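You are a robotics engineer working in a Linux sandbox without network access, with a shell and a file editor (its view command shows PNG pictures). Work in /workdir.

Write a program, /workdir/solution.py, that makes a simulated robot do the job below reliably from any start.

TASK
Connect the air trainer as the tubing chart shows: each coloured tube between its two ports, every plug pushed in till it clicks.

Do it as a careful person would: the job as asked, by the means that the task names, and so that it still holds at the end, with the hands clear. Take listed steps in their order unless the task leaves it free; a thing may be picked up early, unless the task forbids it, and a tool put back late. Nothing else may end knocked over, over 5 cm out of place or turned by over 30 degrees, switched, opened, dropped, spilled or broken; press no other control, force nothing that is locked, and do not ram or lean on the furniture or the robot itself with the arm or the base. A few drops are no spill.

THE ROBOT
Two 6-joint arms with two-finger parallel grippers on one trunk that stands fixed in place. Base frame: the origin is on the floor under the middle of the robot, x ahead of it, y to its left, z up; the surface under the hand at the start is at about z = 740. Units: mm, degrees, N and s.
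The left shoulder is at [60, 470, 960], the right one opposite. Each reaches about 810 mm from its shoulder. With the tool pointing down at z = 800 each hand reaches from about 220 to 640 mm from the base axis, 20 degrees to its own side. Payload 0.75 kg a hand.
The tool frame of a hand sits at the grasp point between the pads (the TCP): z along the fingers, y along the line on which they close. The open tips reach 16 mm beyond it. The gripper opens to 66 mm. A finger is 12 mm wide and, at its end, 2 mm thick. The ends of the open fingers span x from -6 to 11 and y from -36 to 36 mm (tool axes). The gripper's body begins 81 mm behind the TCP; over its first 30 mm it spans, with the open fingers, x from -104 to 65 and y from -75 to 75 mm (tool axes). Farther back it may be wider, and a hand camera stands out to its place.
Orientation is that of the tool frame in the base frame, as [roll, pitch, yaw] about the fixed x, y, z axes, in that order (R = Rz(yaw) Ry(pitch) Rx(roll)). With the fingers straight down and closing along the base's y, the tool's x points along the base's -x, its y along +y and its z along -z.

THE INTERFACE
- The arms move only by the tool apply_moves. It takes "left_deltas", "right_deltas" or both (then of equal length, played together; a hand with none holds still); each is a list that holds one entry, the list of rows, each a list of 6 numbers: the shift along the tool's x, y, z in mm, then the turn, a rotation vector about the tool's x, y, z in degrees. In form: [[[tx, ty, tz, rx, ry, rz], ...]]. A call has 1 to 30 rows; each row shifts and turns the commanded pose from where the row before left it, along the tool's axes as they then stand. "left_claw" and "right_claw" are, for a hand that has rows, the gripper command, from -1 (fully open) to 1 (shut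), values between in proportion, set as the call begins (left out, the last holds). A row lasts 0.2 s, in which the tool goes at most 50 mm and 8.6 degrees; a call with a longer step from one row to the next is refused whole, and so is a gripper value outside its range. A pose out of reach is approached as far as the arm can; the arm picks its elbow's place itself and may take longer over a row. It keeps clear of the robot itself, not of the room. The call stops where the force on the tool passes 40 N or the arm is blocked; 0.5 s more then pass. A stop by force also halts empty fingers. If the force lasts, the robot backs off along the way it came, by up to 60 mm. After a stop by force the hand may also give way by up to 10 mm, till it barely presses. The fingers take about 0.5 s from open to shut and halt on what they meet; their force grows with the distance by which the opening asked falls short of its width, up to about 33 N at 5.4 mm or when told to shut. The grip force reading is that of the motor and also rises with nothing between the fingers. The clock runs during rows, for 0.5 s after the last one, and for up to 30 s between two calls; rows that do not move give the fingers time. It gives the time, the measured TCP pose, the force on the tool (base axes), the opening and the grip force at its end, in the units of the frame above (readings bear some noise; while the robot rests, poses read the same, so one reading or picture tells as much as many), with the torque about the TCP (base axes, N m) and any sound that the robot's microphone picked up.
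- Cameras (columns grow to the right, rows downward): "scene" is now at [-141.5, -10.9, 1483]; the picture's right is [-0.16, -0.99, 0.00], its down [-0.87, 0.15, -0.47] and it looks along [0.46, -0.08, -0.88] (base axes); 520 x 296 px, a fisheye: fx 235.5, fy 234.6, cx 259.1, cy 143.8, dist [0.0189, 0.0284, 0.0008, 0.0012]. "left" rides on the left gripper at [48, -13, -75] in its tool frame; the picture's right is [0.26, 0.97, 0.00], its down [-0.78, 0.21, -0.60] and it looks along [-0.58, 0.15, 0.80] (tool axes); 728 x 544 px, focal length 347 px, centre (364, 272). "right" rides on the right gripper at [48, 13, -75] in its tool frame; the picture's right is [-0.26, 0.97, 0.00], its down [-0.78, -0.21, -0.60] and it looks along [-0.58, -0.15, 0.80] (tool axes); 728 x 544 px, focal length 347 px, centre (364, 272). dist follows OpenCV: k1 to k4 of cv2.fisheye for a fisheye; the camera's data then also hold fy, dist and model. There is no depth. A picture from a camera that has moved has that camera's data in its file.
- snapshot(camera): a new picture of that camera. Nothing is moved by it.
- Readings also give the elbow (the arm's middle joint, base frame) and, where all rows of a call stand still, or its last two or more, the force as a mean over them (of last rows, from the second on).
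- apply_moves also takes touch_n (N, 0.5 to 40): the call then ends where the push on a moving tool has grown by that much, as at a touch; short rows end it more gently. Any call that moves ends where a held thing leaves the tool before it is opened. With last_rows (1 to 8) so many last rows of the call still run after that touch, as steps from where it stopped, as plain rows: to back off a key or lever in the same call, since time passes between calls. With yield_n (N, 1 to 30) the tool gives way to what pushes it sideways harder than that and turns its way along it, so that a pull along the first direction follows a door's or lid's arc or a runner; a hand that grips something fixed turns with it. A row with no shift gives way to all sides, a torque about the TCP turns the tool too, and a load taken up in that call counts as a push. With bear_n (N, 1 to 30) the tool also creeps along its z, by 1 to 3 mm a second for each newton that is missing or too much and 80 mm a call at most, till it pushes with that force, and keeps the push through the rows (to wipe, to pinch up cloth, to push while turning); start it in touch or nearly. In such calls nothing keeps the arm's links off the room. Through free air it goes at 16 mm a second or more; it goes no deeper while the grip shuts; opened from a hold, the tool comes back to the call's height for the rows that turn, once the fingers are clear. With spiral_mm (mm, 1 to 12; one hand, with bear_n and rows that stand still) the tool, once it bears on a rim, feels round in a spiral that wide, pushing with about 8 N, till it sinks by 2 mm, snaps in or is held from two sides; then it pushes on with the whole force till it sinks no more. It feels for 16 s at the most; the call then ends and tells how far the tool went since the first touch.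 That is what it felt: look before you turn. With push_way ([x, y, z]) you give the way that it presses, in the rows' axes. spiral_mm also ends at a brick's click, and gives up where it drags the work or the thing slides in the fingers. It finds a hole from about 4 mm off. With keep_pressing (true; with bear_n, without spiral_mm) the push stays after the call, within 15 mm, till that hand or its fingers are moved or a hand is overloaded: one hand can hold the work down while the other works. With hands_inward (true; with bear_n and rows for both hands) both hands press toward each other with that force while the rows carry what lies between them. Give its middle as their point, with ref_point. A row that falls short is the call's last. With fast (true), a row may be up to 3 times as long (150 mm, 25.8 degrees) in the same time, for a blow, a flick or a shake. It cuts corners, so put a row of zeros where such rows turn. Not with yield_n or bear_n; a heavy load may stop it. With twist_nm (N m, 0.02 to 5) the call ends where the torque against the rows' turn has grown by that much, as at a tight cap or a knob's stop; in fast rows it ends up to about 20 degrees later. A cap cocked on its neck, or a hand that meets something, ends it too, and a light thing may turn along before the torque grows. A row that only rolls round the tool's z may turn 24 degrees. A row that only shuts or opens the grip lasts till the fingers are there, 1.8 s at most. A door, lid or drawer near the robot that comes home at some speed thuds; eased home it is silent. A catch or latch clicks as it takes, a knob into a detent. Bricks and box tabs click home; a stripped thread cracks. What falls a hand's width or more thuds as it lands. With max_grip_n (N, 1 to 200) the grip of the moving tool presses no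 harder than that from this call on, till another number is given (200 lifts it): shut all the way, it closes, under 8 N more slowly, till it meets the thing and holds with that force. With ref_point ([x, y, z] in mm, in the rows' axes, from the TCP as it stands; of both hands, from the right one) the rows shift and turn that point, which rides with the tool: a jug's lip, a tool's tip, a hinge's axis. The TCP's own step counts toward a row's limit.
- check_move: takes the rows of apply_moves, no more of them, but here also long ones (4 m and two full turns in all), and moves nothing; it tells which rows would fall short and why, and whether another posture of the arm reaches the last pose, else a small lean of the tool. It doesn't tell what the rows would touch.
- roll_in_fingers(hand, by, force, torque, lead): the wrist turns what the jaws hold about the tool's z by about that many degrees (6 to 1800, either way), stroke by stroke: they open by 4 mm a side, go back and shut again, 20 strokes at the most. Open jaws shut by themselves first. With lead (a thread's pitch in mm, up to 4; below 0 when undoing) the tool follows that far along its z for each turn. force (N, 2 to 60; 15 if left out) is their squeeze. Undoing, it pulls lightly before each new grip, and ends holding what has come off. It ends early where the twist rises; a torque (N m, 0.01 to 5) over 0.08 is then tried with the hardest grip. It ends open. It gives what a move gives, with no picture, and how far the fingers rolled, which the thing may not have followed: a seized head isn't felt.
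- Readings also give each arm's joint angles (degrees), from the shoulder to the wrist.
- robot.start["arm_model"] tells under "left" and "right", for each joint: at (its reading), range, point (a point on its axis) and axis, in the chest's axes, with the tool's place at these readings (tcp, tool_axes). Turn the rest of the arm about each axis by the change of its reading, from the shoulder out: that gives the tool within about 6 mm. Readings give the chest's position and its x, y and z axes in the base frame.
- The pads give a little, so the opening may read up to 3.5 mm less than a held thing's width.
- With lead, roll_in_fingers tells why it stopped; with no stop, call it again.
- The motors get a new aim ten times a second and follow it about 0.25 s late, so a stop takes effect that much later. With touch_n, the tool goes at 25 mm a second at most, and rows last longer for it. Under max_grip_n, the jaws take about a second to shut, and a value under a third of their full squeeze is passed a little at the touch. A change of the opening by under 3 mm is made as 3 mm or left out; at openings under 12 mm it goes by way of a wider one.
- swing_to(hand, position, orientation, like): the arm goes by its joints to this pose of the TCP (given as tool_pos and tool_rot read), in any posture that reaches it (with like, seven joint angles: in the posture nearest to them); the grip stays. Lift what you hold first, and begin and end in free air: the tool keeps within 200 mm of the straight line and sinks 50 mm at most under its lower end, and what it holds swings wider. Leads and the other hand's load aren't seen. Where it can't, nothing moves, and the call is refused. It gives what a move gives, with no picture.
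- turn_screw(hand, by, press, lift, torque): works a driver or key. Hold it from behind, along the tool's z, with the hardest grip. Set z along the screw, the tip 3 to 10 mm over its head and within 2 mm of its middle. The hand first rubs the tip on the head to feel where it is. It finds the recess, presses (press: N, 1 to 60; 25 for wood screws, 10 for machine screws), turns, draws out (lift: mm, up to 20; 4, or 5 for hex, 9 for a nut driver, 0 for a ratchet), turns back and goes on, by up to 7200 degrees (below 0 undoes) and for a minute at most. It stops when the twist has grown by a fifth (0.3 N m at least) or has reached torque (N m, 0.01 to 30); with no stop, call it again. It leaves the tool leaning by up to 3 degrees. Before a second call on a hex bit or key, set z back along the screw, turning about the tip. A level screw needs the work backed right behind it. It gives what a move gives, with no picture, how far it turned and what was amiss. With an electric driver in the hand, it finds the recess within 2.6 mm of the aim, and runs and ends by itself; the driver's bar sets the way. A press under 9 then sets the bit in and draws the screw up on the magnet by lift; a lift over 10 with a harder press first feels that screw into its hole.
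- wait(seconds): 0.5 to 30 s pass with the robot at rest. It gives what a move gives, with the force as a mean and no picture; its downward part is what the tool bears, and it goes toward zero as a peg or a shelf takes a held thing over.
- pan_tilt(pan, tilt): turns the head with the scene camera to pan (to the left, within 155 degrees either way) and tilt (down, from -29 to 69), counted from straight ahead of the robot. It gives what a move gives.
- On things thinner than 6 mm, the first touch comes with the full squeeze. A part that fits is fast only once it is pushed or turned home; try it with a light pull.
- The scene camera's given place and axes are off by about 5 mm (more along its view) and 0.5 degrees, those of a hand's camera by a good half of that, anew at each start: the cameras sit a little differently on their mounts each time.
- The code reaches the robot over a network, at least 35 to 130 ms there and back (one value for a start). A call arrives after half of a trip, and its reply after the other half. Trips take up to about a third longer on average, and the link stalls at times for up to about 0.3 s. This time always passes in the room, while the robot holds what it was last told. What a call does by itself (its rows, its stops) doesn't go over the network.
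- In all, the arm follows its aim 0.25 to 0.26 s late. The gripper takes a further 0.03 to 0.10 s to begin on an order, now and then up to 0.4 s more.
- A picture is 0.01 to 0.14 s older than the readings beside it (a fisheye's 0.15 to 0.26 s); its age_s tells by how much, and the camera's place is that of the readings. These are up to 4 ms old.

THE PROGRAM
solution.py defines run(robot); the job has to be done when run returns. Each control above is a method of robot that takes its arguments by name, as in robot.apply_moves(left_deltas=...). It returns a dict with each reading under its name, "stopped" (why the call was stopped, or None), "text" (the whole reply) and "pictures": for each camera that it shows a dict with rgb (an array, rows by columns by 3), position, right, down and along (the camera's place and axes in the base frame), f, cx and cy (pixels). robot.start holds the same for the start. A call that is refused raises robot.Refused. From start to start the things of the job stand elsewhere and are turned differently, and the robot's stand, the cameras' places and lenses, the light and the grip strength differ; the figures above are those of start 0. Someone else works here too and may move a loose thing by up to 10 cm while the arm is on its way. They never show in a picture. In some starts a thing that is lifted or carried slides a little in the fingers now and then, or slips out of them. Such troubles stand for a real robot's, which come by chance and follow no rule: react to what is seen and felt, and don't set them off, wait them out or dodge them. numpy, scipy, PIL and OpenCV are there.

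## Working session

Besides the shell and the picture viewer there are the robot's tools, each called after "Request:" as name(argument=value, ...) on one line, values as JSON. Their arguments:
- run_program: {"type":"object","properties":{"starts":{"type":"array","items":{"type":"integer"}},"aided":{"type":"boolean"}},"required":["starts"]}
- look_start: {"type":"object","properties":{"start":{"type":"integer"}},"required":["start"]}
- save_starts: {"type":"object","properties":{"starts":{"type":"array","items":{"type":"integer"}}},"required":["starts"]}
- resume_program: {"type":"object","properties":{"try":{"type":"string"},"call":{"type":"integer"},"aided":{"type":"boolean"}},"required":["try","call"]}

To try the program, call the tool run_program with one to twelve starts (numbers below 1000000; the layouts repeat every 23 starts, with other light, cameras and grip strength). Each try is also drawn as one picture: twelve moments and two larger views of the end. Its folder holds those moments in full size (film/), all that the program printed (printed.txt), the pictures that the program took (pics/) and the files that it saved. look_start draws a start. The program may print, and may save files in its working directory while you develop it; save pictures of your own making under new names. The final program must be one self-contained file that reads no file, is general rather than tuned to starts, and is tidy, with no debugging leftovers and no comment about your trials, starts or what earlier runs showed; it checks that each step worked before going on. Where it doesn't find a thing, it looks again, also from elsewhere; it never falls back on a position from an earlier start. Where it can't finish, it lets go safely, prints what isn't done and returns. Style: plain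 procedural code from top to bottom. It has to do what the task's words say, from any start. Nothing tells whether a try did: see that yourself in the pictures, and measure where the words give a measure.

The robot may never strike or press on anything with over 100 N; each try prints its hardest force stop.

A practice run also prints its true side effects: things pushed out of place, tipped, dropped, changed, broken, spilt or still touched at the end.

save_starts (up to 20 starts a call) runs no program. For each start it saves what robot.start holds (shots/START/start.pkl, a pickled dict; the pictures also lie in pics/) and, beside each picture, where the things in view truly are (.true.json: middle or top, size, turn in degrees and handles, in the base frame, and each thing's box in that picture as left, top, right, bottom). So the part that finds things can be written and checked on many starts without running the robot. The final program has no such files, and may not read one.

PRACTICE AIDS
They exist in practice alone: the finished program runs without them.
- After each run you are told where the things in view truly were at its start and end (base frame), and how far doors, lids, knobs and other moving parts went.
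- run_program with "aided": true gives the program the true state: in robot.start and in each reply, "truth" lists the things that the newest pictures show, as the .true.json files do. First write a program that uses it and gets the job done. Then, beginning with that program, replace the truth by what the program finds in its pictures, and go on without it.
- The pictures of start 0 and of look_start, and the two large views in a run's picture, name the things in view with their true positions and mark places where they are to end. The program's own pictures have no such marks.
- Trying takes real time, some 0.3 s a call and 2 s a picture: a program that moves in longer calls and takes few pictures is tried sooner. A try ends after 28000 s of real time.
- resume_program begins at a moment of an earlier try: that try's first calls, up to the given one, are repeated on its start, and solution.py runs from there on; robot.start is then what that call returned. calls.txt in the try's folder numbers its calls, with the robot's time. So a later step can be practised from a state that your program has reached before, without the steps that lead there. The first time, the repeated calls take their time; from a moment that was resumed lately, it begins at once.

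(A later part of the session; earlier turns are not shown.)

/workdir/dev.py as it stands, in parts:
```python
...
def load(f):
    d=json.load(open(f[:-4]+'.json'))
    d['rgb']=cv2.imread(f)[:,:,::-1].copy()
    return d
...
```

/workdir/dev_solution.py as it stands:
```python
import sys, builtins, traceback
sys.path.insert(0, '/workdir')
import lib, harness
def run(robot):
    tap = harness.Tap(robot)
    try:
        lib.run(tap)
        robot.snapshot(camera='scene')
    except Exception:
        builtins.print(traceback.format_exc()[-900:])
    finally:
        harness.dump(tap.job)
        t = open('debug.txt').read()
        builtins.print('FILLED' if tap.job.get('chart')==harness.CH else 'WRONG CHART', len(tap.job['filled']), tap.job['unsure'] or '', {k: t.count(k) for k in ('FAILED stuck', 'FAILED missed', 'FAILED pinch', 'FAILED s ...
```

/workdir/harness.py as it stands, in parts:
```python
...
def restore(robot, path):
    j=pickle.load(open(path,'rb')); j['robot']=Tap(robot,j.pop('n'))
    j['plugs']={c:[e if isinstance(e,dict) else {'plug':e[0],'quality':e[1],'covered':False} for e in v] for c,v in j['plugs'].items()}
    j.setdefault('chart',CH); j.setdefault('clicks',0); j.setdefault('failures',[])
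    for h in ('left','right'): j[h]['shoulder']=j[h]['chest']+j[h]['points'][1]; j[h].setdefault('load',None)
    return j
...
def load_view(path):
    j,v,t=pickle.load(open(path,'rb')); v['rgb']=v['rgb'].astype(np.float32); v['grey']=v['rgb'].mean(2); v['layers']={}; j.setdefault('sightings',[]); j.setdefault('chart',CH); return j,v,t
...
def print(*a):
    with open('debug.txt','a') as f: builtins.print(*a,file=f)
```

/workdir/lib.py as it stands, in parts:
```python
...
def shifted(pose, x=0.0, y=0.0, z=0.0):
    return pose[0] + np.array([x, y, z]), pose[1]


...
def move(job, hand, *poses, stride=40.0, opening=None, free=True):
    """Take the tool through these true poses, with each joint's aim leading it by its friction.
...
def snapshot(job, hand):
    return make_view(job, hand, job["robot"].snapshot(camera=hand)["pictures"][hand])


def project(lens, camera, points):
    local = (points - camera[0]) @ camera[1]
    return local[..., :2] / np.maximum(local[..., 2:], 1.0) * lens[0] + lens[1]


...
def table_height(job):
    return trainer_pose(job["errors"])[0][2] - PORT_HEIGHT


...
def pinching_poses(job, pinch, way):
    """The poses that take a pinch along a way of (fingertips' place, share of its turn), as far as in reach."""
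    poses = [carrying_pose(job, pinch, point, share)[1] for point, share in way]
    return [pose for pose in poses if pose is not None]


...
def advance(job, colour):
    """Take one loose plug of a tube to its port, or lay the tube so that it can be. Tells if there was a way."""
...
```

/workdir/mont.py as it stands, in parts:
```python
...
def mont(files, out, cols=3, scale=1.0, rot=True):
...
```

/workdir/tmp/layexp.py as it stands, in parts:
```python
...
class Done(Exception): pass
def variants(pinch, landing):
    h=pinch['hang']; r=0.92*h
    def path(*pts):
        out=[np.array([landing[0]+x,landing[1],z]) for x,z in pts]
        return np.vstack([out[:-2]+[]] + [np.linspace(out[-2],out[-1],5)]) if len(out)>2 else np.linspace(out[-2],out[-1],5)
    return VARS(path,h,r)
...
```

Request:
resume_program(try="059_start69", call=343, aided=true)

```text
start 69: the program ran to its end; ended at 884 s after 234 calls; force stops 0; side effects: none; picture: runs/064_start69/film.png
truly, at the start (base frame, mm): red link tube middle [329.0, 30.0, 743.0]; red tube plug middle [478.0, 41.0, 747.0], turned -116.0 degrees; red tube plug middle [412.0, -94.0, 747.0], turned -116.0 degrees; green link tube middle [380.0, 177.0, 743.0]; green tube plug middle [474.0, 191.0, 747.0], turned -103.0 degrees; green tube plug middle [459.0, 124.0, 747.0], turned -102.0 degrees; yellow link tube middle [259.0, -236.0, 745.0]; yellow tube plug middle [351.0, -213.0, 748.0], turned -97.0 degrees; yellow tube plug middle [344.0, -279.0, 748.0], turned -96.0 degrees; blue link tube middle [309.0, 319.0, 743.0]; blue tube plug middle [409.0, 313.0, 747.0], turned -113.0 degrees; blue tube plug middle [382.0, 251.0, 747.0], turned -113.0 degrees; orange link tube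 middle [326.0, -229.0, 743.0]; orange tube plug middle [405.0, -149.0, 747.0], turned -62.0 degrees; orange tube plug middle [436.0, -209.0, 747.0], turned -62.0 degrees; start valve button middle [567.0, 63.0, 830.0], slid to -0.0 (shut 0.0, open 5.0)
truly, at the end (base frame, mm): red link tube middle [403.0, 67.0, 757.0]; green link tube middle [422.0, 129.0, 767.0]; yellow link tube middle [422.0, -2.0, 778.0]; blue link tube middle [498.0, -124.0, 794.0]; blue tube plug middle [420.0, -137.0, 750.0], turned -64.0 degrees; blue tube plug middle [425.0, -158.0, 750.0], turned -88.0 degrees; orange link tube middle [412.0, -266.0, 761.0]; orange tube plug middle [509.0, -179.0, 780.0], turned -90.0 degrees; orange tube plug middle [509.0, -353.0, 780.0], turned -90.0 degrees; tubing chart middle [745.0, -167.0, 873.0], turned -89.0 degrees
truly, parts that move: start valve button slides from 0 (shut) to 5 (open) mm: -0 at the start, -0 to -0 on the way, -0 at the end
hang 185.0 landing [ 413. -134.  740.]
0 0 246 [[250, -10], [359, -54], [384, -6], [264, 31]]
1 0 388 [[439, 7], [447, -23], [542, -1], [530, 40]]
2 0.1 245 [[439, 7], [447, -23], [542, -1], [530, 40]]
3 0.2 245 [[439, 7], [447, -23], [542, -1], [530, 40]]
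4 0.3 244 [[439, 7], [447, -23], [542, -1], [530, 40]]
5 0.4 245 [[439, 7], [447, -23], [542, -1], [530, 40]]
6 0.5 244 [[439, 7], [447, -23], [542, -1], [530, 40]]
7 0.6 245 [[439, 7], [447, -23], [542, -1], [530, 40]]
8 0.7 244 [[439, 7], [447, -23], [542, -1], [530, 40]]
9 0 245 [[439, 7], [447, -23], [542, -1], [530, 40]]
10 4 245 [[439, 7], [447, -23], [542, -1], [530, 40]]
11 4.1 245 [[439, 7], [447, -23], [542, -1], [530, 40]]
12 4.2 244 [[439, 7], [447, -23], [542, -1], [530, 40]]
13 4.3 245 [[439, 7], [447, -23], [542, -1], [530, 40]]
14 4.4 244 [[439, 7], [447, -23], [542, -1], [530, 40]]
15 4.5 246 [[439, 7], [447, -23], [542, -1], [530, 40]]
16 4.6 245 [[439, 7], [447, -23], [542, -1], [530, 40]]
17 4.7 245 [[439, 7], [447, -23], [542, -1], [530, 40]]
```

```bash
cd /workdir; cat runs/064_start69/debug.txt | cut -c1-200 | head -16; python3 - <<'E'
import pickle,glob
for r in ('062_start98','064_start69'):
    for f in sorted(glob.glob(f'runs/{r}/v/*0[01].pkl')):
        j,v,t=pickle.load(open(f,'rb')); print(f,v['opening'],j['tips'])
# openings in all whole shifts of recent runs
import re
for f in sorted(glob.glob('runs/0[45]*/debug.txt')):
    for l in open(f):
        if 'held thing left' in l:
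            n=int(re.search(r'call (\d+)',l).group(1))
            try: log=pickle.load(open(f[:-9]+'log.pkl','rb'))
            except: continue
            h='left' if '(left' in l else 'right'
            print(f[5:17],n,[(r[h+'_grip_width'],round(r[h+'_tool_pos'][2])) for k,name,kw,r in log if n-7<=k<=n and name=='apply_moves'])
E
```

```text
checkpoint c343 at call 343
find 347 [([409.0, 313.0, 747.0], -23.0, 90), ([382.0, 251.0, 747.0], -23.0, 90)]
blue call 347 [(array([379., 249., 752.]), -24, 8), (array([406., 311., 750.]), -23, 6)] []
trace 349 [([409.0, 313.0, 747.0], -23.0, 90), ([382.0, 251.0, 747.0], -23.0, 90)]
   traced 47 plans 4 crossing 0
   shift left whole 136 [251.  326.  742.7] 91 -1 cost 1.3 to [ 412.9 -133.6  739.7]
pinch 355 []
pinch 357 [([409.0, 313.0, 747.0], -23.0, 90)]
   aside (array([-0.5, -0. ,  0. ]), np.float64(1.0))
   shut 3.2 miss [-0.2 -1.1  0.9 -0.2  0.1 -0.2]
  [call 385] stopped in row 9 (left hand): the held thing left the tool 
runs/062_start98/v/0426_low00.pkl 2.5 [ 257.51505737 -116.2267755    11.08463311]
runs/062_start98/v/0428_mid00.pkl 2.3 [ 298.68574167 -117.58629809   56.59428687]
runs/062_start98/v/0437_low01.pkl 0.0 [ 257.34028276 -115.38824402    8.83007909]
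runs/062_start98/v/0439_mid01.pkl 0.0 [ 297.56426405 -115.42296693   58.19998401]
runs/064_start69/v/0376_low00.pkl 2.8 [ 246.38058298 -133.74177249   11.49403956]
runs/064_start69/v/0378_mid00.pkl 2.7 [ 287.45179894 -132.96967797   48.78999196]
runs/064_start69/v/0387_low01.pkl 0.0 [ 388.83568192 -134.24202175  153.96780466]
runs/064_start69/v/0389_mid01.pkl 0.0 [ 286.45831359 -134.39313422   52.70131494]
041_start57/ 188 [(14.0, 798), (14.0, 798), (14.0, 798), (13.8, 802), (13.8, 802), (13.8, 801), (13.8, 801), (0.0, 805)]
044_start60/ 412 [(25.8, 778), (25.8, 767), (25.8, 760), (13.9, 760), (13.9, 785), (15.1, 817), (0.0, 819)]
047_start79/ 56 [(25.9, 777), (25.9, 768), (25.9, 760), (14.1, 760), (14.1, 785), (15.3, 815), (0.0, 816)]
047_start82/ 313 [(25.9, 808), (25.9, 776), (25.9, 771), (25.4, 771), (25.4, 771), (25.4, 771), (0.0, 772)]
050_start91/ 535 [(26.1, 778), (26.4, 769), (26.7, 769), (26.7, 769), (26.7, 768), (14.9, 768), (0.0, 776)]
059_start71/ 372 [(2.0, 985), (2.0, 981), (2.0, 981), (2.0, 982), (2.0, 985), (2.0, 986), (2.0, 987), (0.0, 901)]
059_start98/ 319 [(26.5, 768), (26.5, 764), (26.5, 762), (14.0, 762), (14.0, 788), (15.2, 812), (0.0, 813)]
```

```bash
cd /workdir; python3 - <<'E'
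import sys; sys.path.insert(0,'.')
from lib import *; from harness import *; from mont import mont
ims=[]
for f in ['062_start98/v/0426_low00','062_start98/v/0428_mid00','064_start69/v/0376_low00','064_start69/v/0378_mid00']:
    j,v,t=load_view('runs/'+f+'.pkl'); im=v['rgb'].astype(np.uint8)[:,:,::-1].copy()
    x,y,h=j['tips']; x=x-(h-10)*0.9
    for dx in (35,60):
        for dy in range(-160,161,10):
            p=project(v['lens'],v['camera'],np.array([x-dx,y+dy,table_height(j)+3]))
            if np.abs(p).max()<5000: cv2.circle(im,tuple(int(a) for a in p),5 if dy%50==0 else 2,(0,0,255) if dy else (0,255,255),-1)
    ims.append(im)
mont(ims,'tmp/m.png',2,0.8)
E
```

```text
(no output)
```

View /workdir/tmp/m.png

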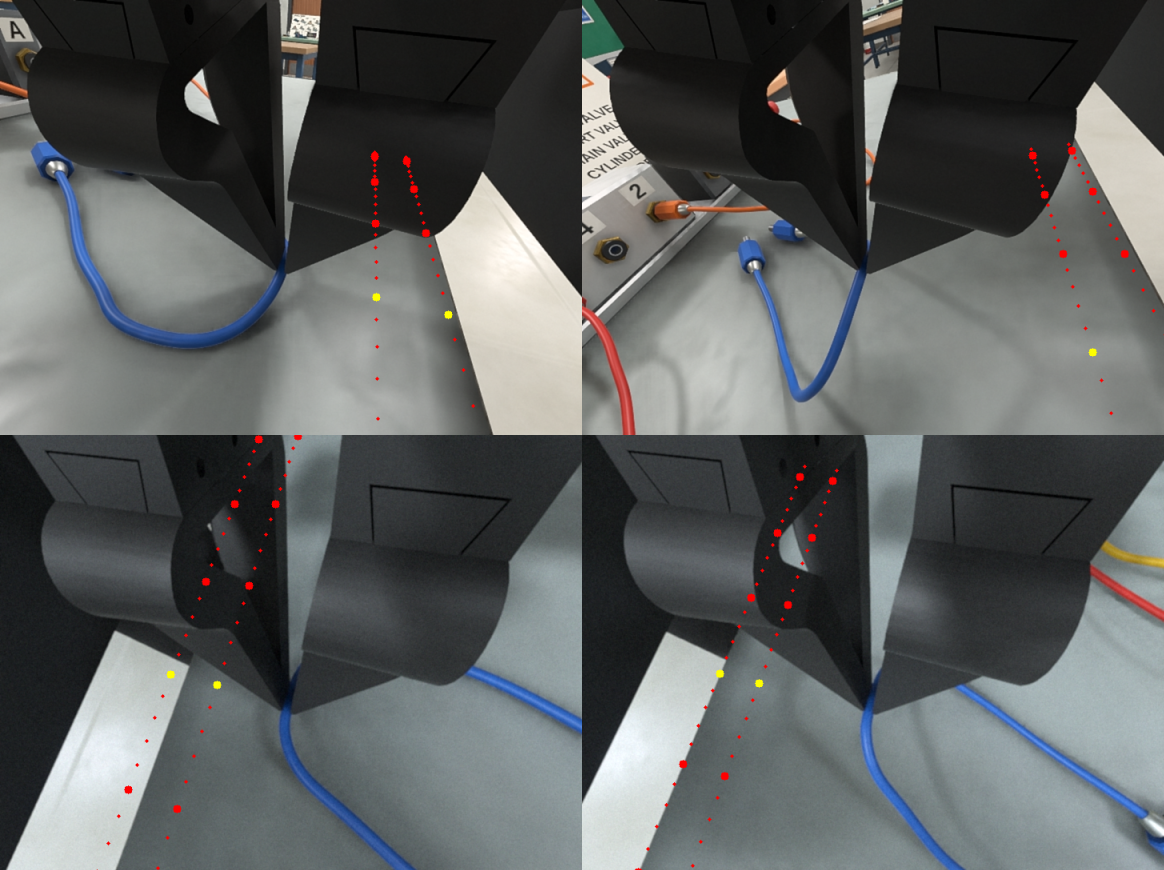

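```bash
cd /workdir; cat > tmp/layexp3.py <<'E'
import sys, builtins, traceback, pickle, time
sys.path.insert(0, '/workdir')
import lib, harness, numpy as np
from lib import *
class Done(Exception): pass
def go(robot, ckpt, colour, variants, reps):
    job = harness.restore(robot, ckpt)
    cap={}
    lp=lib.laying_points
    def lp2(job,pinch,landing,port):
        cap['a']=(pinch,landing,port); return lp(job,pinch,landing,port)
    lib.laying_points=lp2
    hl=lib.haul
    def haul2(job,hand,poses):
        hl(job,hand,poses)
        pinch,landing,port=cap['a']; h=pinch['hang']
        top=np.r_[landing[:2],h+45]; last=np.r_[landing[0]-0.92*h,landing[1],10]
        builtins.print('hang',h,'landing',landing.round())
        res={}
        for rep in range(reps):
            for name,(w,start) in variants.items():
                pose=pinching_poses(job,pinch,[(top,1.0)])[0]
                move(job,hand,pose,stride=20.0)
                move(job,hand,shifted(pose,x=-22),pose,shifted(pose,x=-22),pose,stride=13.0,free=False)
                if w: job['robot'].wait(seconds=w)
                time.sleep(0.8*rep/reps)
                pts=np.linspace(np.r_[landing[:2],h+start],last,5)
                move(job,hand,*pinching_poses(job,pinch,[(p,1.0) for p in pts]),stride=12.0,free=False)
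                tr=job['robot'].snapshot(camera='scene').get('truth',[])
                tube=[t for t in tr if t['name']==colour+' link tube']
                res.setdefault(name,[]).append((int(min(c[0] for c in tube[0]['corners'])-last[0]),int(tube[0]['centre'][0]-last[0])) if tube else None)
                if job[hand]['opening']<1: builtins.print('slipped'); break
                move(job,hand,*pinching_poses(job,pinch,[(p,1.0) for p in pts[::-1][1:]]),stride=20.0)
            else: continue
            break
        for k,v in res.items(): builtins.print(k,*v)
        raise Done
    lib.haul=haul2
    try: [lib.advance(job,colour) for _ in range(2)]
    except Done: pass
    except Exception: builtins.print(traceback.format_exc()[-900:])
E
cat > solution.py <<P
import sys; sys.path.insert(0,'/workdir/tmp')
import layexp3
def run(robot):
    layexp3.go(robot,'/workdir/runs/050_start95/c348.pkl','blue',{'old':(0,-10),'old+wait':(4,-10),'slant':(0,18),'slant+wait':(4,18)},8)
P
```

```text
(no output)
```

Request:
resume_program(try="050_start95", call=348, aided=true)

```text
start 95: the program ran to its end; ended at 837 s after 162 calls; force stops 0; side effects: none; picture: runs/065_start95/film.png
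truly, at the start (base frame, mm): red link tube middle [374.0, -135.0, 743.0]; red tube plug middle [449.0, -6.0, 747.0], turned -60.0 degrees; red tube plug middle [523.0, -136.0, 747.0], turned -60.0 degrees; green link tube middle [372.0, 172.0, 743.0]; green tube plug middle [466.0, 184.0, 747.0], turned -104.0 degrees; green tube plug middle [450.0, 117.0, 747.0], turned -104.0 degrees; yellow link tube middle [307.0, -350.0, 743.0]; yellow tube plug middle [383.0, -293.0, 747.0], turned -74.0 degrees; yellow tube plug middle [401.0, -358.0, 747.0], turned -74.0 degrees; blue link tube middle [274.0, 235.0, 743.0]; blue tube plug middle [358.0, 289.0, 747.0], turned -77.0 degrees; blue tube plug middle [373.0, 223.0, 747.0], turned -77.0 degrees; orange link tube middle [414.0, -296.0, 743.0]; orange tube plug middle [509.0, -237.0, 747.0], turned -76.0 degrees; orange tube plug middle [526.0, -303.0, 747.0], turned -76.0 degrees; start valve button middle [617.0, 63.0, 830.0], slid to -0.0 (shut 0.0, open 5.0)
truly, at the end (base frame, mm): red link tube middle [453.0, 68.0, 756.0]; green link tube middle [473.0, 128.0, 766.0]; blue link tube middle [388.0, 64.0, 752.0]; orange link tube middle [462.0, -266.0, 761.0]; orange tube plug middle [559.0, -179.0, 780.0], turned -90.0 degrees
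truly, parts that move: start valve button slides from 0 (shut) to 5 (open) mm: -0 at the start, -0 to -0 on the way, -0 at the end
hang 191.0 landing [487.  61. 741.]
slipped
old (0, 58) (-1, 57) (-1, 57) (0, 59) (0, 59) (-1, 57) (21, 76)
old+wait (0, 58) (-1, 57) (0, 59) (0, 60) (-1, 57) (-1, 58)
slant (-1, 56) (0, 59) (-1, 47) (-1, 55) (0, 54) (0, 56)
slant+wait (-1, 58) (-1, 58) (-2, 55) (1, 49) (-1, 53) (-1, 57)
```

```bash
cd /workdir; cat > solution.py <<'E'
import pickle, numpy as np, time
def run(robot):
    log=pickle.load(open('/workdir/runs/059_start98/log.pkl','rb'))
    def swing():
        xs=[]
        for k in range(9):
            r=robot.snapshot(camera='scene')
            t=[t for t in r['truth'] if t['name']=='blue link tube'][0]
            xs.append(int(t['centre'][0]))
        print(xs)
    swing(); robot.wait(seconds=1); swing(); robot.wait(seconds=1); swing()
    n,name,kw,r=[l for l in log if l[0]==423][0]
    robot.apply_moves(**kw)
    print([(t['centre'],t.get('corners')) for t in robot.snapshot(camera='scene')['truth'] if 'blue' in t['name']])
E
```

```text
(no output)
```

Request:
resume_program(try="059_start98", call=422, aided=true)

```text
start 98: the program ran to its end; ended at 496 s after 31 calls; force stops 0; side effects: blue link is still touched; picture: runs/066_start98/film.png
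truly, at the start (base frame, mm): red link tube middle [297.0, -66.0, 744.0]; red tube plug middle [381.0, 58.0, 748.0], turned -62.0 degrees; red tube plug middle [446.0, -73.0, 747.0], turned -66.0 degrees; green link tube middle [362.0, 51.0, 743.0]; green tube plug middle [424.0, 123.0, 747.0], turned -62.0 degrees; green tube plug middle [457.0, 63.0, 747.0], turned -62.0 degrees; yellow link tube middle [370.0, -334.0, 743.0]; yellow tube plug middle [461.0, -361.0, 747.0], turned -127.0 degrees; yellow tube plug middle [420.0, -415.0, 747.0], turned -127.0 degrees; blue link tube middle [382.0, 180.0, 743.0]; blue tube plug middle [437.0, 263.0, 747.0], turned -54.0 degrees; blue tube plug middle [477.0, 208.0, 747.0], turned -54.0 degrees; orange link tube middle [329.0, -142.0, 744.0]; orange tube plug middle [442.0, -138.0, 748.0], turned -104.0 degrees; orange tube plug middle [421.0, -202.0, 747.0], turned -105.0 degrees; start valve button middle [567.0, 63.0, 830.0], slid to -0.0 (shut 0.0, open 5.0)
truly, at the end (base frame, mm): red link tube middle [402.0, 67.0, 757.0]; red tube plug middle [509.0, -87.0, 780.0], turned -90.0 degrees; yellow tube plug middle [509.0, -41.0, 780.0], turned -90.0 degrees; blue link tube middle [310.0, -120.0, 748.0]; blue tube plug middle [394.0, -168.0, 748.0], turned -103.0 degrees; orange link tube middle [412.0, -265.0, 761.0]; orange tube plug middle [509.0, -179.0, 780.0], turned -90.0 degrees
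truly, parts that move: start valve button slides from 0 (shut) to 5 (open) mm: -0 at the start, -0 to -0 on the way, -0 at the end
[401, 398, 398, 403, 408, 414, 419, 423, 424]
[423, 422, 418, 413, 409, 405, 402, 401, 403]
[405, 409, 413, 418, 421, 421, 417, 413, 409]
[([310.0, -120.0, 748.0], [[255.0, -126.0, 759.0], [372.0, -163.0, 748.0], [385.0, -120.0, 748.0], [260.0, -91.0, 745.0]]), ([394.0, -168.0, 748.0], None)]
```

```bash
cd /workdir && cp dev_solution.py solution.py && ls src && wc -l src/*.py && cat src/g_act.py
```

```text
a_head.py
b_geom.py
c_move.py
d_see.py
e_survey.py
f_plan.py
g_act.py
h_job.py
   71 src/a_head.py
  178 src/b_geom.py
  106 src/c_move.py
  539 src/d_see.py
  117 src/e_survey.py
  237 src/f_plan.py
  430 src/g_act.py
  181 src/h_job.py
 1859 total


# ---------------------------------------------------------------- taking, carrying and letting go

def reach_down(job, hand, tool):
    """Lower the open fingers to this pose, with care on the last stretch, and shut them."""
    move(job, hand, shifted(tool, z=30), shifted(tool, z=18), stride=15.0)
    for height in (7, 1, 0, 0):
        move(job, hand, shifted(tool, z=height), stride=10.0, free=height > 1)
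        miss = difference(tool_pose(job, hand), tool)
        if height < 2 and miss[2] < 1.0 and np.linalg.norm(miss[:2]) < 2.5:
            break
    set_fingers(job, hand, 0)
    print('   shut', job[hand]["opening"], 'miss', miss)  # DEBUG


def haul(job, hand, poses):
    """Carry what is in the fingers through these poses, and back again if it snags. Tells whether it got there."""
    arm, passed = job[hand], [tool_pose(job, hand)]
    for pose in poses:
        through = move(job, hand, pose, stride=20.0)
        if arm["opening"] < 1.0:
            print('   LOST')  # DEBUG
            return False
        lag, force = np.linalg.norm(tool_pose(job, hand)[0] - pose[0]), np.linalg.norm(arm["force"])
        (lag > 7 or force > 10) and print('   haul', pose[0], 'lag %.1f' % lag, arm["force"])  # DEBUG
        if not through or force > (10 if lag > 8 else 16):
            print('   SNAG')  # DEBUG
            move(job, hand, *passed[::-1], stride=20.0, free=False)
            return False
        passed.append(pose)
    return True


def let_go(job, hand):
    """Open the fingers a little and draw them away."""
    set_fingers(job, hand, max(job[hand]["opening"], 7) + 11)
    job[hand]["load"] = None
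    tool = tool_pose(job, hand)
    back = -tool[1][:, 2] * [1, 1, 0]
    move(job, hand, shifted(tool, *(15 * UP + 15 * back)), shifted(tool, *(45 * UP + 25 * back)), stride=15.0)


def lay_down(job, hand, tool):
    move(job, hand, shifted(tool, z=2), stride=12.0, free=False)
    let_go(job, hand)


def set_aside(job, hand):
    """Lay down whatever is in the fingers near where it is, clear of the ports."""
    colour, job[hand]["load"] = job[hand]["load"], None
    tool = tool_pose(job, hand)
    if job[hand]["opening"] > 1.0:
        tool = shifted(tool, x=min(0.0, trainer_pose(job["errors"])[0][0] - 85 - tool[0][0]))
        low = shifted(tool, z=table_height(job) + 5 - place(tool, FINGERTIPS)[:, 2].min())
        move(job, hand, tool, shifted(low, z=10), stride=15.0, free=False)
        move(job, hand, low, stride=8.0, free=False)
    let_go(job, hand)
    job["hints"][colour].insert(0, tool[0])


# ---------------------------------------------------------------- shifting a tube

def tracings(job, colour, plug, height, length):
    """Look at a plug's tube from one place after another, and give each view with the tube as traced in it."""
    for back, aside, distance in TRACING_VIEWS:
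        view = overlook(job, place(plug, [-back, aside, 0]), distance)
        if view is not None:
            show(job, view, colour, 'trace')  # DEBUG
            yield view, trace_tube(job, view, colour, plug, height, length)


def plan_shift(job, colour, plug, port, dearest):
    """Look at a tube and at where it should go. Returns the pinch and the landing, or None."""
    plans, last_crossing = [], 0
    for view, path in tracings(job, colour, plug, TUBE_RADIUS, 184):
        last_crossing = max([last_crossing, *crossings(view, colour, path)])
        for pinch in lifting_pinches(job, colour, view, path, port, last_crossing):
            places = landings(job, colour, pinch, port) if pinch["cost"] < dearest else None
            plans += [(pinch, places)] if places else []
        print('   traced', len(path), 'plans', len(plans), 'crossing', last_crossing)  # DEBUG
        if any(pinch["cost"] < 12 for pinch, _ in plans):
            break
    if not plans:
        return None
    pinch, places = min(plans, key=lambda plan: plan[0]["cost"] + plan[1][0][0])
    view = overlook(job, places[0][1] - [30, 0, 0], 300.0)
    if view is not None:
        places = [(cost + 60 * clutter(view, colour, landing - [30, 0, 0], 30, 55 if pinch["whole"] else 25), landing)
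                  for cost, landing in places]
    return pinch, min(places, key=lambda each: each[0])[1]


def pinch_tube(job, colour, pinch):
    """Look at the chosen place on a tube from both sides, and pinch it. Tells whether it is held."""
    hand, tool = pinch["hand"], pinch["tool"]
    aside = 20 * pinch["stretch"][0][1][:, 1]
    above = shifted(tool, x=max(0.0, abs(aside[0]) + 8 - trunk_gap(job, hand, tool)), z=75)
    job["failures"].append((colour, pinch["step"] // 5))
    travel(job, hand, shifted(above, *(25 * UP + aside)), shifted(above, *aside), opening=18)
    views = [look(job, hand)]
    show(job, views[-1], colour, 'pinch')  # DEBUG
    move(job, hand, shifted(above, *-aside), stride=20.0)
    views.append(look(job, hand))
    show(job, views[-1], colour, 'pinch')  # DEBUG
    found = locate_stretch(job, views, colour, pinch["stretch"])
    print('   aside', found)  # DEBUG
    if found is None:
        return False
    shift, height = found
    tool = shifted(tool, *shift[:2], height - 7 if height > 12 else 0.0)
    if pinching_cost(job, hand, tool) == np.inf:
        return False
    move(job, hand, shifted(tool, z=45), stride=20.0)
    reach_down(job, hand, tool)
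    if 1.0 < job[hand]["opening"] < 6.5:
        job[hand]["load"] = colour
        return True
    let_go(job, hand)
    return False


def fingertips(job, hand):
    """Where a hand's fingertips are, as (x, y, height over the table)."""
    return place(tool_pose(job, hand), FINGERTIPS).mean(axis=0) - table_height(job) * UP


def pinching_poses(job, pinch, way):
    """The poses that take a pinch along a way of (fingertips' place, share of its turn), as far as in reach."""
    poses = [carrying_pose(job, pinch, point, share)[1] for point, share in way]
    return [pose for pose in poses if pose is not None]


def shift_tube(job, colour, plug, port, dearest=np.inf):
    """Lift a tube till its plug hangs free, and lay it out with the plug pointing at the trainer.

    It goes as near to the port as the hand reaches. Tells whether there was a way to try that."""
    plan = plan_shift(job, colour, plug, port, dearest)
    if plan is None:
        return False
    job["tries"][colour].append("shifted")
    pinch, landing = plan
    hand = pinch["hand"]
    print('   shift', hand, 'whole' if pinch["whole"] else 'near', 4 * pinch["step"], pinch["stretch"][4][0], round(pinch["heading"]), round(pinch["turned"]), 'cost %.1f' % pinch["cost"], 'to', landing)  # DEBUG
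    if not pinch_tube(job, colour, pinch):
        print('   FAILED pinch')  # DEBUG
        return True
    top, *laying = laying_points(job, pinch, landing, port)
    low = fingertips(job, hand) + 33 * UP
    high = low if seated_plugs(job, colour) else np.array([max(low[0], 290.0), low[1], max(low[2], top[2])])
    shares = np.linspace(0, 1, 2 + int(np.linalg.norm(top - high) / 80 + abs(pinch["turned"]) / 60))
    way = [(point, 0.0) for point in np.linspace(low, high, 1 + int((high[2] - low[2]) / 55), endpoint=False)]
    way += [(high + share * (top - high), share) for share in shares]
    job["plugs"][colour] = []
    if haul(job, hand, pinching_poses(job, pinch, way)):
        move(job, hand, *pinching_poses(job, pinch, [(point, 1.0) for point in laying]), stride=12.0, free=False)
        job["hints"][colour].insert(0, landing - [40, 0, 0])
        job["failures"].pop()
    else:
        print('   FAILED shift')  # DEBUG
        job["hints"][colour].insert(0, fingertips(job, hand))
    let_go(job, hand)
    return True


def drags_at(job, path, step, cost, goal):
    """The ways to pinch a traced tube at this step and drag that place low over the table to a goal."""
    goal = np.array([max(goal[0], nearest_laid(job)), goal[1], 15.0])
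    drags = [dict(pinch, goal=goal, turned=0.0) for pinch in pinches_at(job, path, step, cost)]
    for drag in drags:
        drag["cost"] += carrying_pose(job, drag, goal, 0.0)[0]
    return [drag for drag in drags if drag["cost"] < np.inf]


def drag_tube(job, colour, drags):
    """Do the easiest of these drags. Tells whether there was one to try."""
    if not drags:
        return False
    drag = min(drags, key=lambda each: each["cost"])
    hand = drag["hand"]
    job["tries"][colour].append("dragged")
    print('   draw', hand, 4 * drag["step"], drag["stretch"][4][0], round(drag["heading"]), 'cost %.1f' % drag["cost"], 'to', drag["goal"])  # DEBUG
    if pinch_tube(job, colour, drag):
        start = fingertips(job, hand) + 12 * UP
        points = np.linspace(start, drag["goal"], 2 + int(np.linalg.norm(drag["goal"] - start) / 20))
        if haul(job, hand, pinching_poses(job, drag, [(point, 0.0) for point in points])):
            job["failures"].pop()
        job["hints"][colour].insert(0, fingertips(job, hand) + [40, 0, 0])
        let_go(job, hand)
    return True


def draw_clear(job, colour, plug):
    """Pinch a tube close behind its plug and draw the plug backwards from under what hangs over it."""
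    for view, path in tracings(job, colour, plug, TUBE_RADIUS, 80):
        drags = []
        for step in range(4, len(path) - 4, 2):
            cost = place_cost(job, colour, view, path, step) + step / 3
            drags += drags_at(job, path, step, cost, place(path[step], [45, 0, 0]) - [20, 0, 0])
        if drag_tube(job, colour, [drag for drag in drags if drag["cost"] < AWKWARD]):
            return True
    return False


def draw_out(job, colour):
    """Follow a tube from its seated end as far as it lies open, pinch it there and draw it away from the trainer.

    That brings out a loose plug that is hidden or cornered."""
    drags = []
    for plug in seated_plugs(job, colour):
        for view, path in tracings(job, colour, plug, PORT_HEIGHT / 2, TUBE_LENGTH[colour] - 40):
            crossed = crossings(view, colour, path)
            for step in range(24, len(path) - 4, 3):
                cost = place_cost(job, colour, view, path, step) + 25 * np.sum(crossed <= step) - step / 2
                drags += drags_at(job, path, step, cost, place(plug, [FERRULE_END + 40 - 4 * step, 0, 0]))
    return drag_tube(job, colour, drags)


# ---------------------------------------------------------------- handling a plug

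def holds_plug(job, hand):
    return 12.0 < job[hand]["opening"] < 16.8


def measure_grip(job, hand, colour, view, grip):
    """Where the plug lies in the fingers, which may have let it slide. None if it isn't seen there."""
    tool = true_tool(job, hand, view["angles"])
    best = 0.0, None
    for pitch, along in ((0, 0), (0, 6), (0, -6), (20, 0), (-20, 0), (40, 0), (-40, 0), (0, -12)):
        plug = compose(compose(tool, grip), (np.array([along, 0.0, 0.0]), turn(0, pitch, 0)))
        plug, match, _ = fit_plug(job, view, colour, plug, (5, 0.5, 4, 3, 10, 1.5), (14, 10, 6, 4, 3, 3), held=True)
        best = max(best, (match, compose(invert(tool), plug)), key=lambda each: each[0])
        if match > 0.8:
            break
    return best[1] if best[0] > 0.6 else None


def side_step(job, view, colour, plug):
    """How far to one side of a plug the open fingers must stand to come down between it and its neighbours."""
    others = [place(invert(plug), other[0]) for each in COLOURS if open_ports(job, each)
              for other, _ in find_plugs(job, view, each)]
    steps = [(aside - np.sign(aside) * PICKING_WIDTH) / 2 for along, aside, _ in others
             if abs(along) < 20 and PLUGS_APART < abs(aside) < PICKING_WIDTH]
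    strips = [[(x, side * y, 0) for x in range(-8, 9, 2) for y in range(9, 17)] for side in (1, -1)]
    left, right = other_tubes(view, colour, place(plug, strips)).mean(axis=1)
    return sum(steps) if steps else np.clip(15 * (right - left), -4.5, 4.5)


def sight_plug(job, hand, colour, plug, grip):
    """Bring the open fingers over a plug and look at it from there. Returns its pose and the view, or None."""
    for _ in range(3):
        tool = compose(plug, invert(grip))
        if taking_cost(job, hand, plug, grip) == np.inf:
            return None
        travel(job, hand, shifted(tool, z=90), shifted(tool, z=48), opening=PICKING_WIDTH)
        view = look(job, hand)
        show(job, view, colour, 'pick')  # DEBUG
        seen = [each for each, _ in find_plugs(job, view, colour)]
        fitted, match, _ = fit_plug(job, view, colour, plug, (6, 6, 3, 5, 6, 10), (12, 8, 6, 4, 3, 3))
        seen += [fitted] if match > 0.6 else []
        if not seen:
            return None
        found = level(min(seen, key=lambda each: np.linalg.norm(each[0] - plug[0])))
        change, plug = difference(found, plug), found
        print('   pick', hand, plug[0], round(heading_of(plug)), 'change', change, 'match %.2f' % match)  # DEBUG
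        if np.linalg.norm(change[:2]) < 8 and abs(change[5]) < 10:
            break
        if np.linalg.norm(change[:2]) > 25 or abs(change[5]) > 30:
            return None
    if (cover(view, colour, plug) > 0.05 or under_own_tube(view, colour, plug)) and not known_covered(job, plug):
        print('   COVERED')  # DEBUG
        job["covered"].append(plug[0])
        return None
    return plug, view


def pick_up(job, hand, colour, plug, grip, deeper=0.0):
    """Take a plug off the table, drawing its nipple back from under whatever may lie on it.

    One that comes up with another tube is laid down again. One that sits too near the fingertips to bear the push
    is taken once more, so much deeper. Returns where it lies in the fingers, or None if it isn't held."""
    sighted = sight_plug(job, hand, colour, plug, grip)
    if sighted is None:
        return None
    plug, view = sighted
    height = table_height(job) + np.clip(plug[0][2] - table_height(job) - 1.5, PLUG_RADIUS, 16) - deeper
    aside = side_step(job, view, colour, plug) * plug[1][:2, 1]
    np.linalg.norm(aside) > 1 and print('   SIDESTEP', aside)  # DEBUG
    tool = shifted(compose(plug, invert(grip)), *aside, height - plug[0][2])
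    reach_down(job, hand, tool)
    if not holds_plug(job, hand):
        let_go(job, hand)
        return None
    job[hand]["load"] = colour
    back = shifted(tool, *(-24 * plug[1][:, 0]))
    tool = back if pose_cost(job, hand, back) < np.inf else tool
    move(job, hand, shifted(tool, z=5), shifted(tool, z=25), stride=12.0)
    view = look(job, hand)
    held = measure_grip(job, hand, colour, view, grip) if holds_plug(job, hand) else None
    show(job, view, colour, 'held')  # DEBUG
    if held is None:
        lay_down(job, hand, tool)
        return None
    print('   grip', difference(compose(invert(grip), held), (np.zeros(3), np.eye(3))))  # DEBUG
    laid, shallow = level(compose(tool, held)), -compose(invert(grip), held)[0][2]
    if cover(view, colour, compose(tool_pose(job, hand), held)) > 0.2 and not known_covered(job, plug):
        print('   CAUGHT')  # DEBUG
        lay_down(job, hand, tool)
        job["covered"].append(laid[0])
        return None
    if shallow < 2.0 or deeper:
        return held
    lay_down(job, hand, tool)
    print('   RETAKE')  # DEBUG
    return pick_up(job, hand, colour, laid, grip, min(shallow, 3.0))


def carry(job, hand, goal, grip):
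    """Carry the held plug low over the table to a pose."""
    start, height = compose(tool_pose(job, hand), grip), table_height(job) + 62
    first, last = (joints_for(job, hand, compose((np.r_[pose[0][:2], height], pose[1]), invert(grip)))
                   for pose in (start, goal))
    poses = []
    for share in np.linspace(0, 1, 2 + int(np.linalg.norm(goal[0] - start[0]) / 50 + np.abs(last - first).max() / 40)):
        rotation = compose(true_tool(job, hand, first + share * (last - first)), grip)[1]
        poses.append(compose((np.r_[(start[0] + share * (goal[0] - start[0]))[:2], height], rotation), invert(grip)))
    return haul(job, hand, [pose for pose in poses if strain(job, hand, pose) < np.inf])


def tip_offset(job, hand, port, grip):
    """How deep the held plug's tip is in a port, and how far it is off the port's axis."""
    tip = place(compose(tool_pose(job, hand), grip), [NIPPLE_END, 0, 0])
    return (tip - port_points(job["errors"])[port]) @ trainer_pose(job["errors"])[1]


def pushing_aim(job, hand, plug, grip, force):
    """The joints' aim at which the soft arm, held up at this plug pose, puts this force on the plug's tip."""
    arm = job[hand]
    angles = joints_for(job, hand, compose(plug, invert(grip)))
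    tool, axes, points = chain(arm, angles)
    give = twists(axes, points, place(compose(tool, grip), [NIPPLE_END, 0, 0]))[:3].T / DEGREE / STIFFNESS[:, None]
    lead = give @ trainer_pose(job["errors"])[1] @ force
    lead += give[:, 1] * (np.clip(lead[0], -LONGEST_LEAD, LONGEST_LEAD) - lead[0]) / give[0, 1]
    return angles + lead + arm["drift"]


def sight_port(job, hand, colour, port, grip, roll):
    """Look at the held plug and its port together. Returns the grip as it is now, or None if it won't do."""
    for depth in (-38, -24):
        move(job, hand, compose(shifted(at_port(job, port, depth, roll), z=-4), invert(grip)), stride=12.0)
        view = look(job, hand)
        seen = measure_grip(job, hand, colour, view, grip) if holds_plug(job, hand) else None
        show(job, view, colour, 'line')  # DEBUG
        if seen is None or best_roll(job, hand, port, seen)[0] == np.inf:
            return None
        print('   line', depth, port in view["rings"], 'grip change', difference(compose(invert(grip), seen), (np.zeros(3), np.eye(3))), 'tip', tip_offset(job, hand, port, seen))  # DEBUG
        grip = seen
    return grip


def find_mouth(job, hand, port, grip, roll):
    """Set the plug's tip on the port and work it into the bore with light pushes to all sides."""
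    for depth in (-14, -9, -5, -2.5, 2.5):
        if not move(job, hand, compose(at_port(job, port, depth, roll), invert(grip)), stride=8.0, free=depth < 0):
            return False
        depth > -3 and print('   near', depth, tip_offset(job, hand, port, grip), job[hand]["force"])  # DEBUG
    for size in (2.0, 3.0, 4.0, 5.0, None):
        depth, *aside = tip_offset(job, hand, port, grip)
        if depth > 2.8 or np.hypot(*aside) > 4 or size is None:
            return depth > 2.8 and np.hypot(*aside) < 3
        inward = -np.array(aside) * (2.5 if depth < 1 else 1.0) / max(0.7, np.hypot(*aside))
        forces = [(push, *(inward + size * np.array(way))) for way in ((0, 1), (1, 0), (0, -1), (-1, 0))
                  for push in (7.0, 7.0, 2.5)] + [(6.0, 0.0, 0.0)] * 2
        plug = at_port(job, port, depth + 1, roll)
        if not send_aims(job, hand, [pushing_aim(job, hand, plug, grip, force) for force in forces]):
            return False
        print('   seek', size, tip_offset(job, hand, port, grip), job[hand]["force"])  # DEBUG


def push_home(job, hand, port, grip, roll):
    """Push straight along the port's axis, harder by steps and rocking a little if it binds, till it clicks."""
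    arm, clicks = job[hand], job["clicks"]
    rocking = [(0, 0)] + [(size * pitch, size * yaw) for size in (1.5, 3.0, 4.5)
                          for pitch, yaw in ((1, 0), (-1, 0), (0, 0.6), (0, -0.6))]
    force, trim, lean, stalls = 6.0, np.zeros(6), np.zeros(2), 0
    depth, *aside = tip_offset(job, hand, port, grip)
    mouth = shifted(at_port(job, port, NIPPLE_END, 0), 0.0, *aside)
    for _ in range(30):
        force = min(force + 4, 22.0 if depth > 6 else 11.0)
        rock = np.clip(lean + rocking[stalls], -5, 5)
        plug = compose(mouth, (np.zeros(3), turn(0, *rock)))
        plug = compose(plug, (np.array([depth + 1.5 - NIPPLE_END, 0.0, 0.0]), turn(roll, 0, 0)))
        stopped = not send_aims(job, hand, [pushing_aim(job, hand, plug, grip, (force, 0, 0)) + trim] * 2, 10.0)
        offset = tip_offset(job, hand, port, grip)
        print('   push', force, rock, offset, arm["force"], difference(compose(tool_pose(job, hand), grip), plug)[3:], job["clicks"] - clicks)  # DEBUG
        if stopped or job["clicks"] > clicks or not holds_plug(job, hand) or offset[0] > 22 or np.hypot(*offset[1:]) > 5:
            break
        reached = joints_for(job, hand, compose(shifted(plug, offset[0] - depth - 1.5), invert(grip)))
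        trim = np.clip(trim + 0.4 * (reached - arm["angles"]), -1, 1)
        if offset[0] > depth + 0.6:
            lean, stalls = rock, 0
        elif force >= (18 if depth > 6 else 11):
            stalls += 1
        if stalls == len(rocking):
            break
        depth = offset[0]
    send_aims(job, hand, [arm["angles"] + arm["drift"]], stride=20.0)
    return job["clicks"] > clicks and offset[0] > 11


def draw_back(job, hand, port, grip, roll):
    """Pull a plug that hasn't clicked straight out of its port again."""
    for force in (0, 3, 5, 7, 9, 12, 15, 18):
        depth = tip_offset(job, hand, port, grip)[0]
        if depth > 2.2:
            send_aims(job, hand, [pushing_aim(job, hand, at_port(job, port, depth - 4, roll), grip, (-force, 0, 0))], 10.0)
            print('   back', force, tip_offset(job, hand, port, grip), job[hand]["force"])  # DEBUG
    move(job, hand, compose(at_port(job, port, -25, roll), invert(grip)), stride=8.0, free=False)


def plug_in(job, hand, colour, port, grip, roll):
    """Line the held plug up with its port and push it home. Tells whether it clicked."""
    for _ in range(4):
        grip = sight_port(job, hand, colour, port, grip, roll)
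        if grip is None:
            break
        if find_mouth(job, hand, port, grip, roll) and push_home(job, hand, port, grip, roll):
            return True
        draw_back(job, hand, port, grip, roll)
    return False
```

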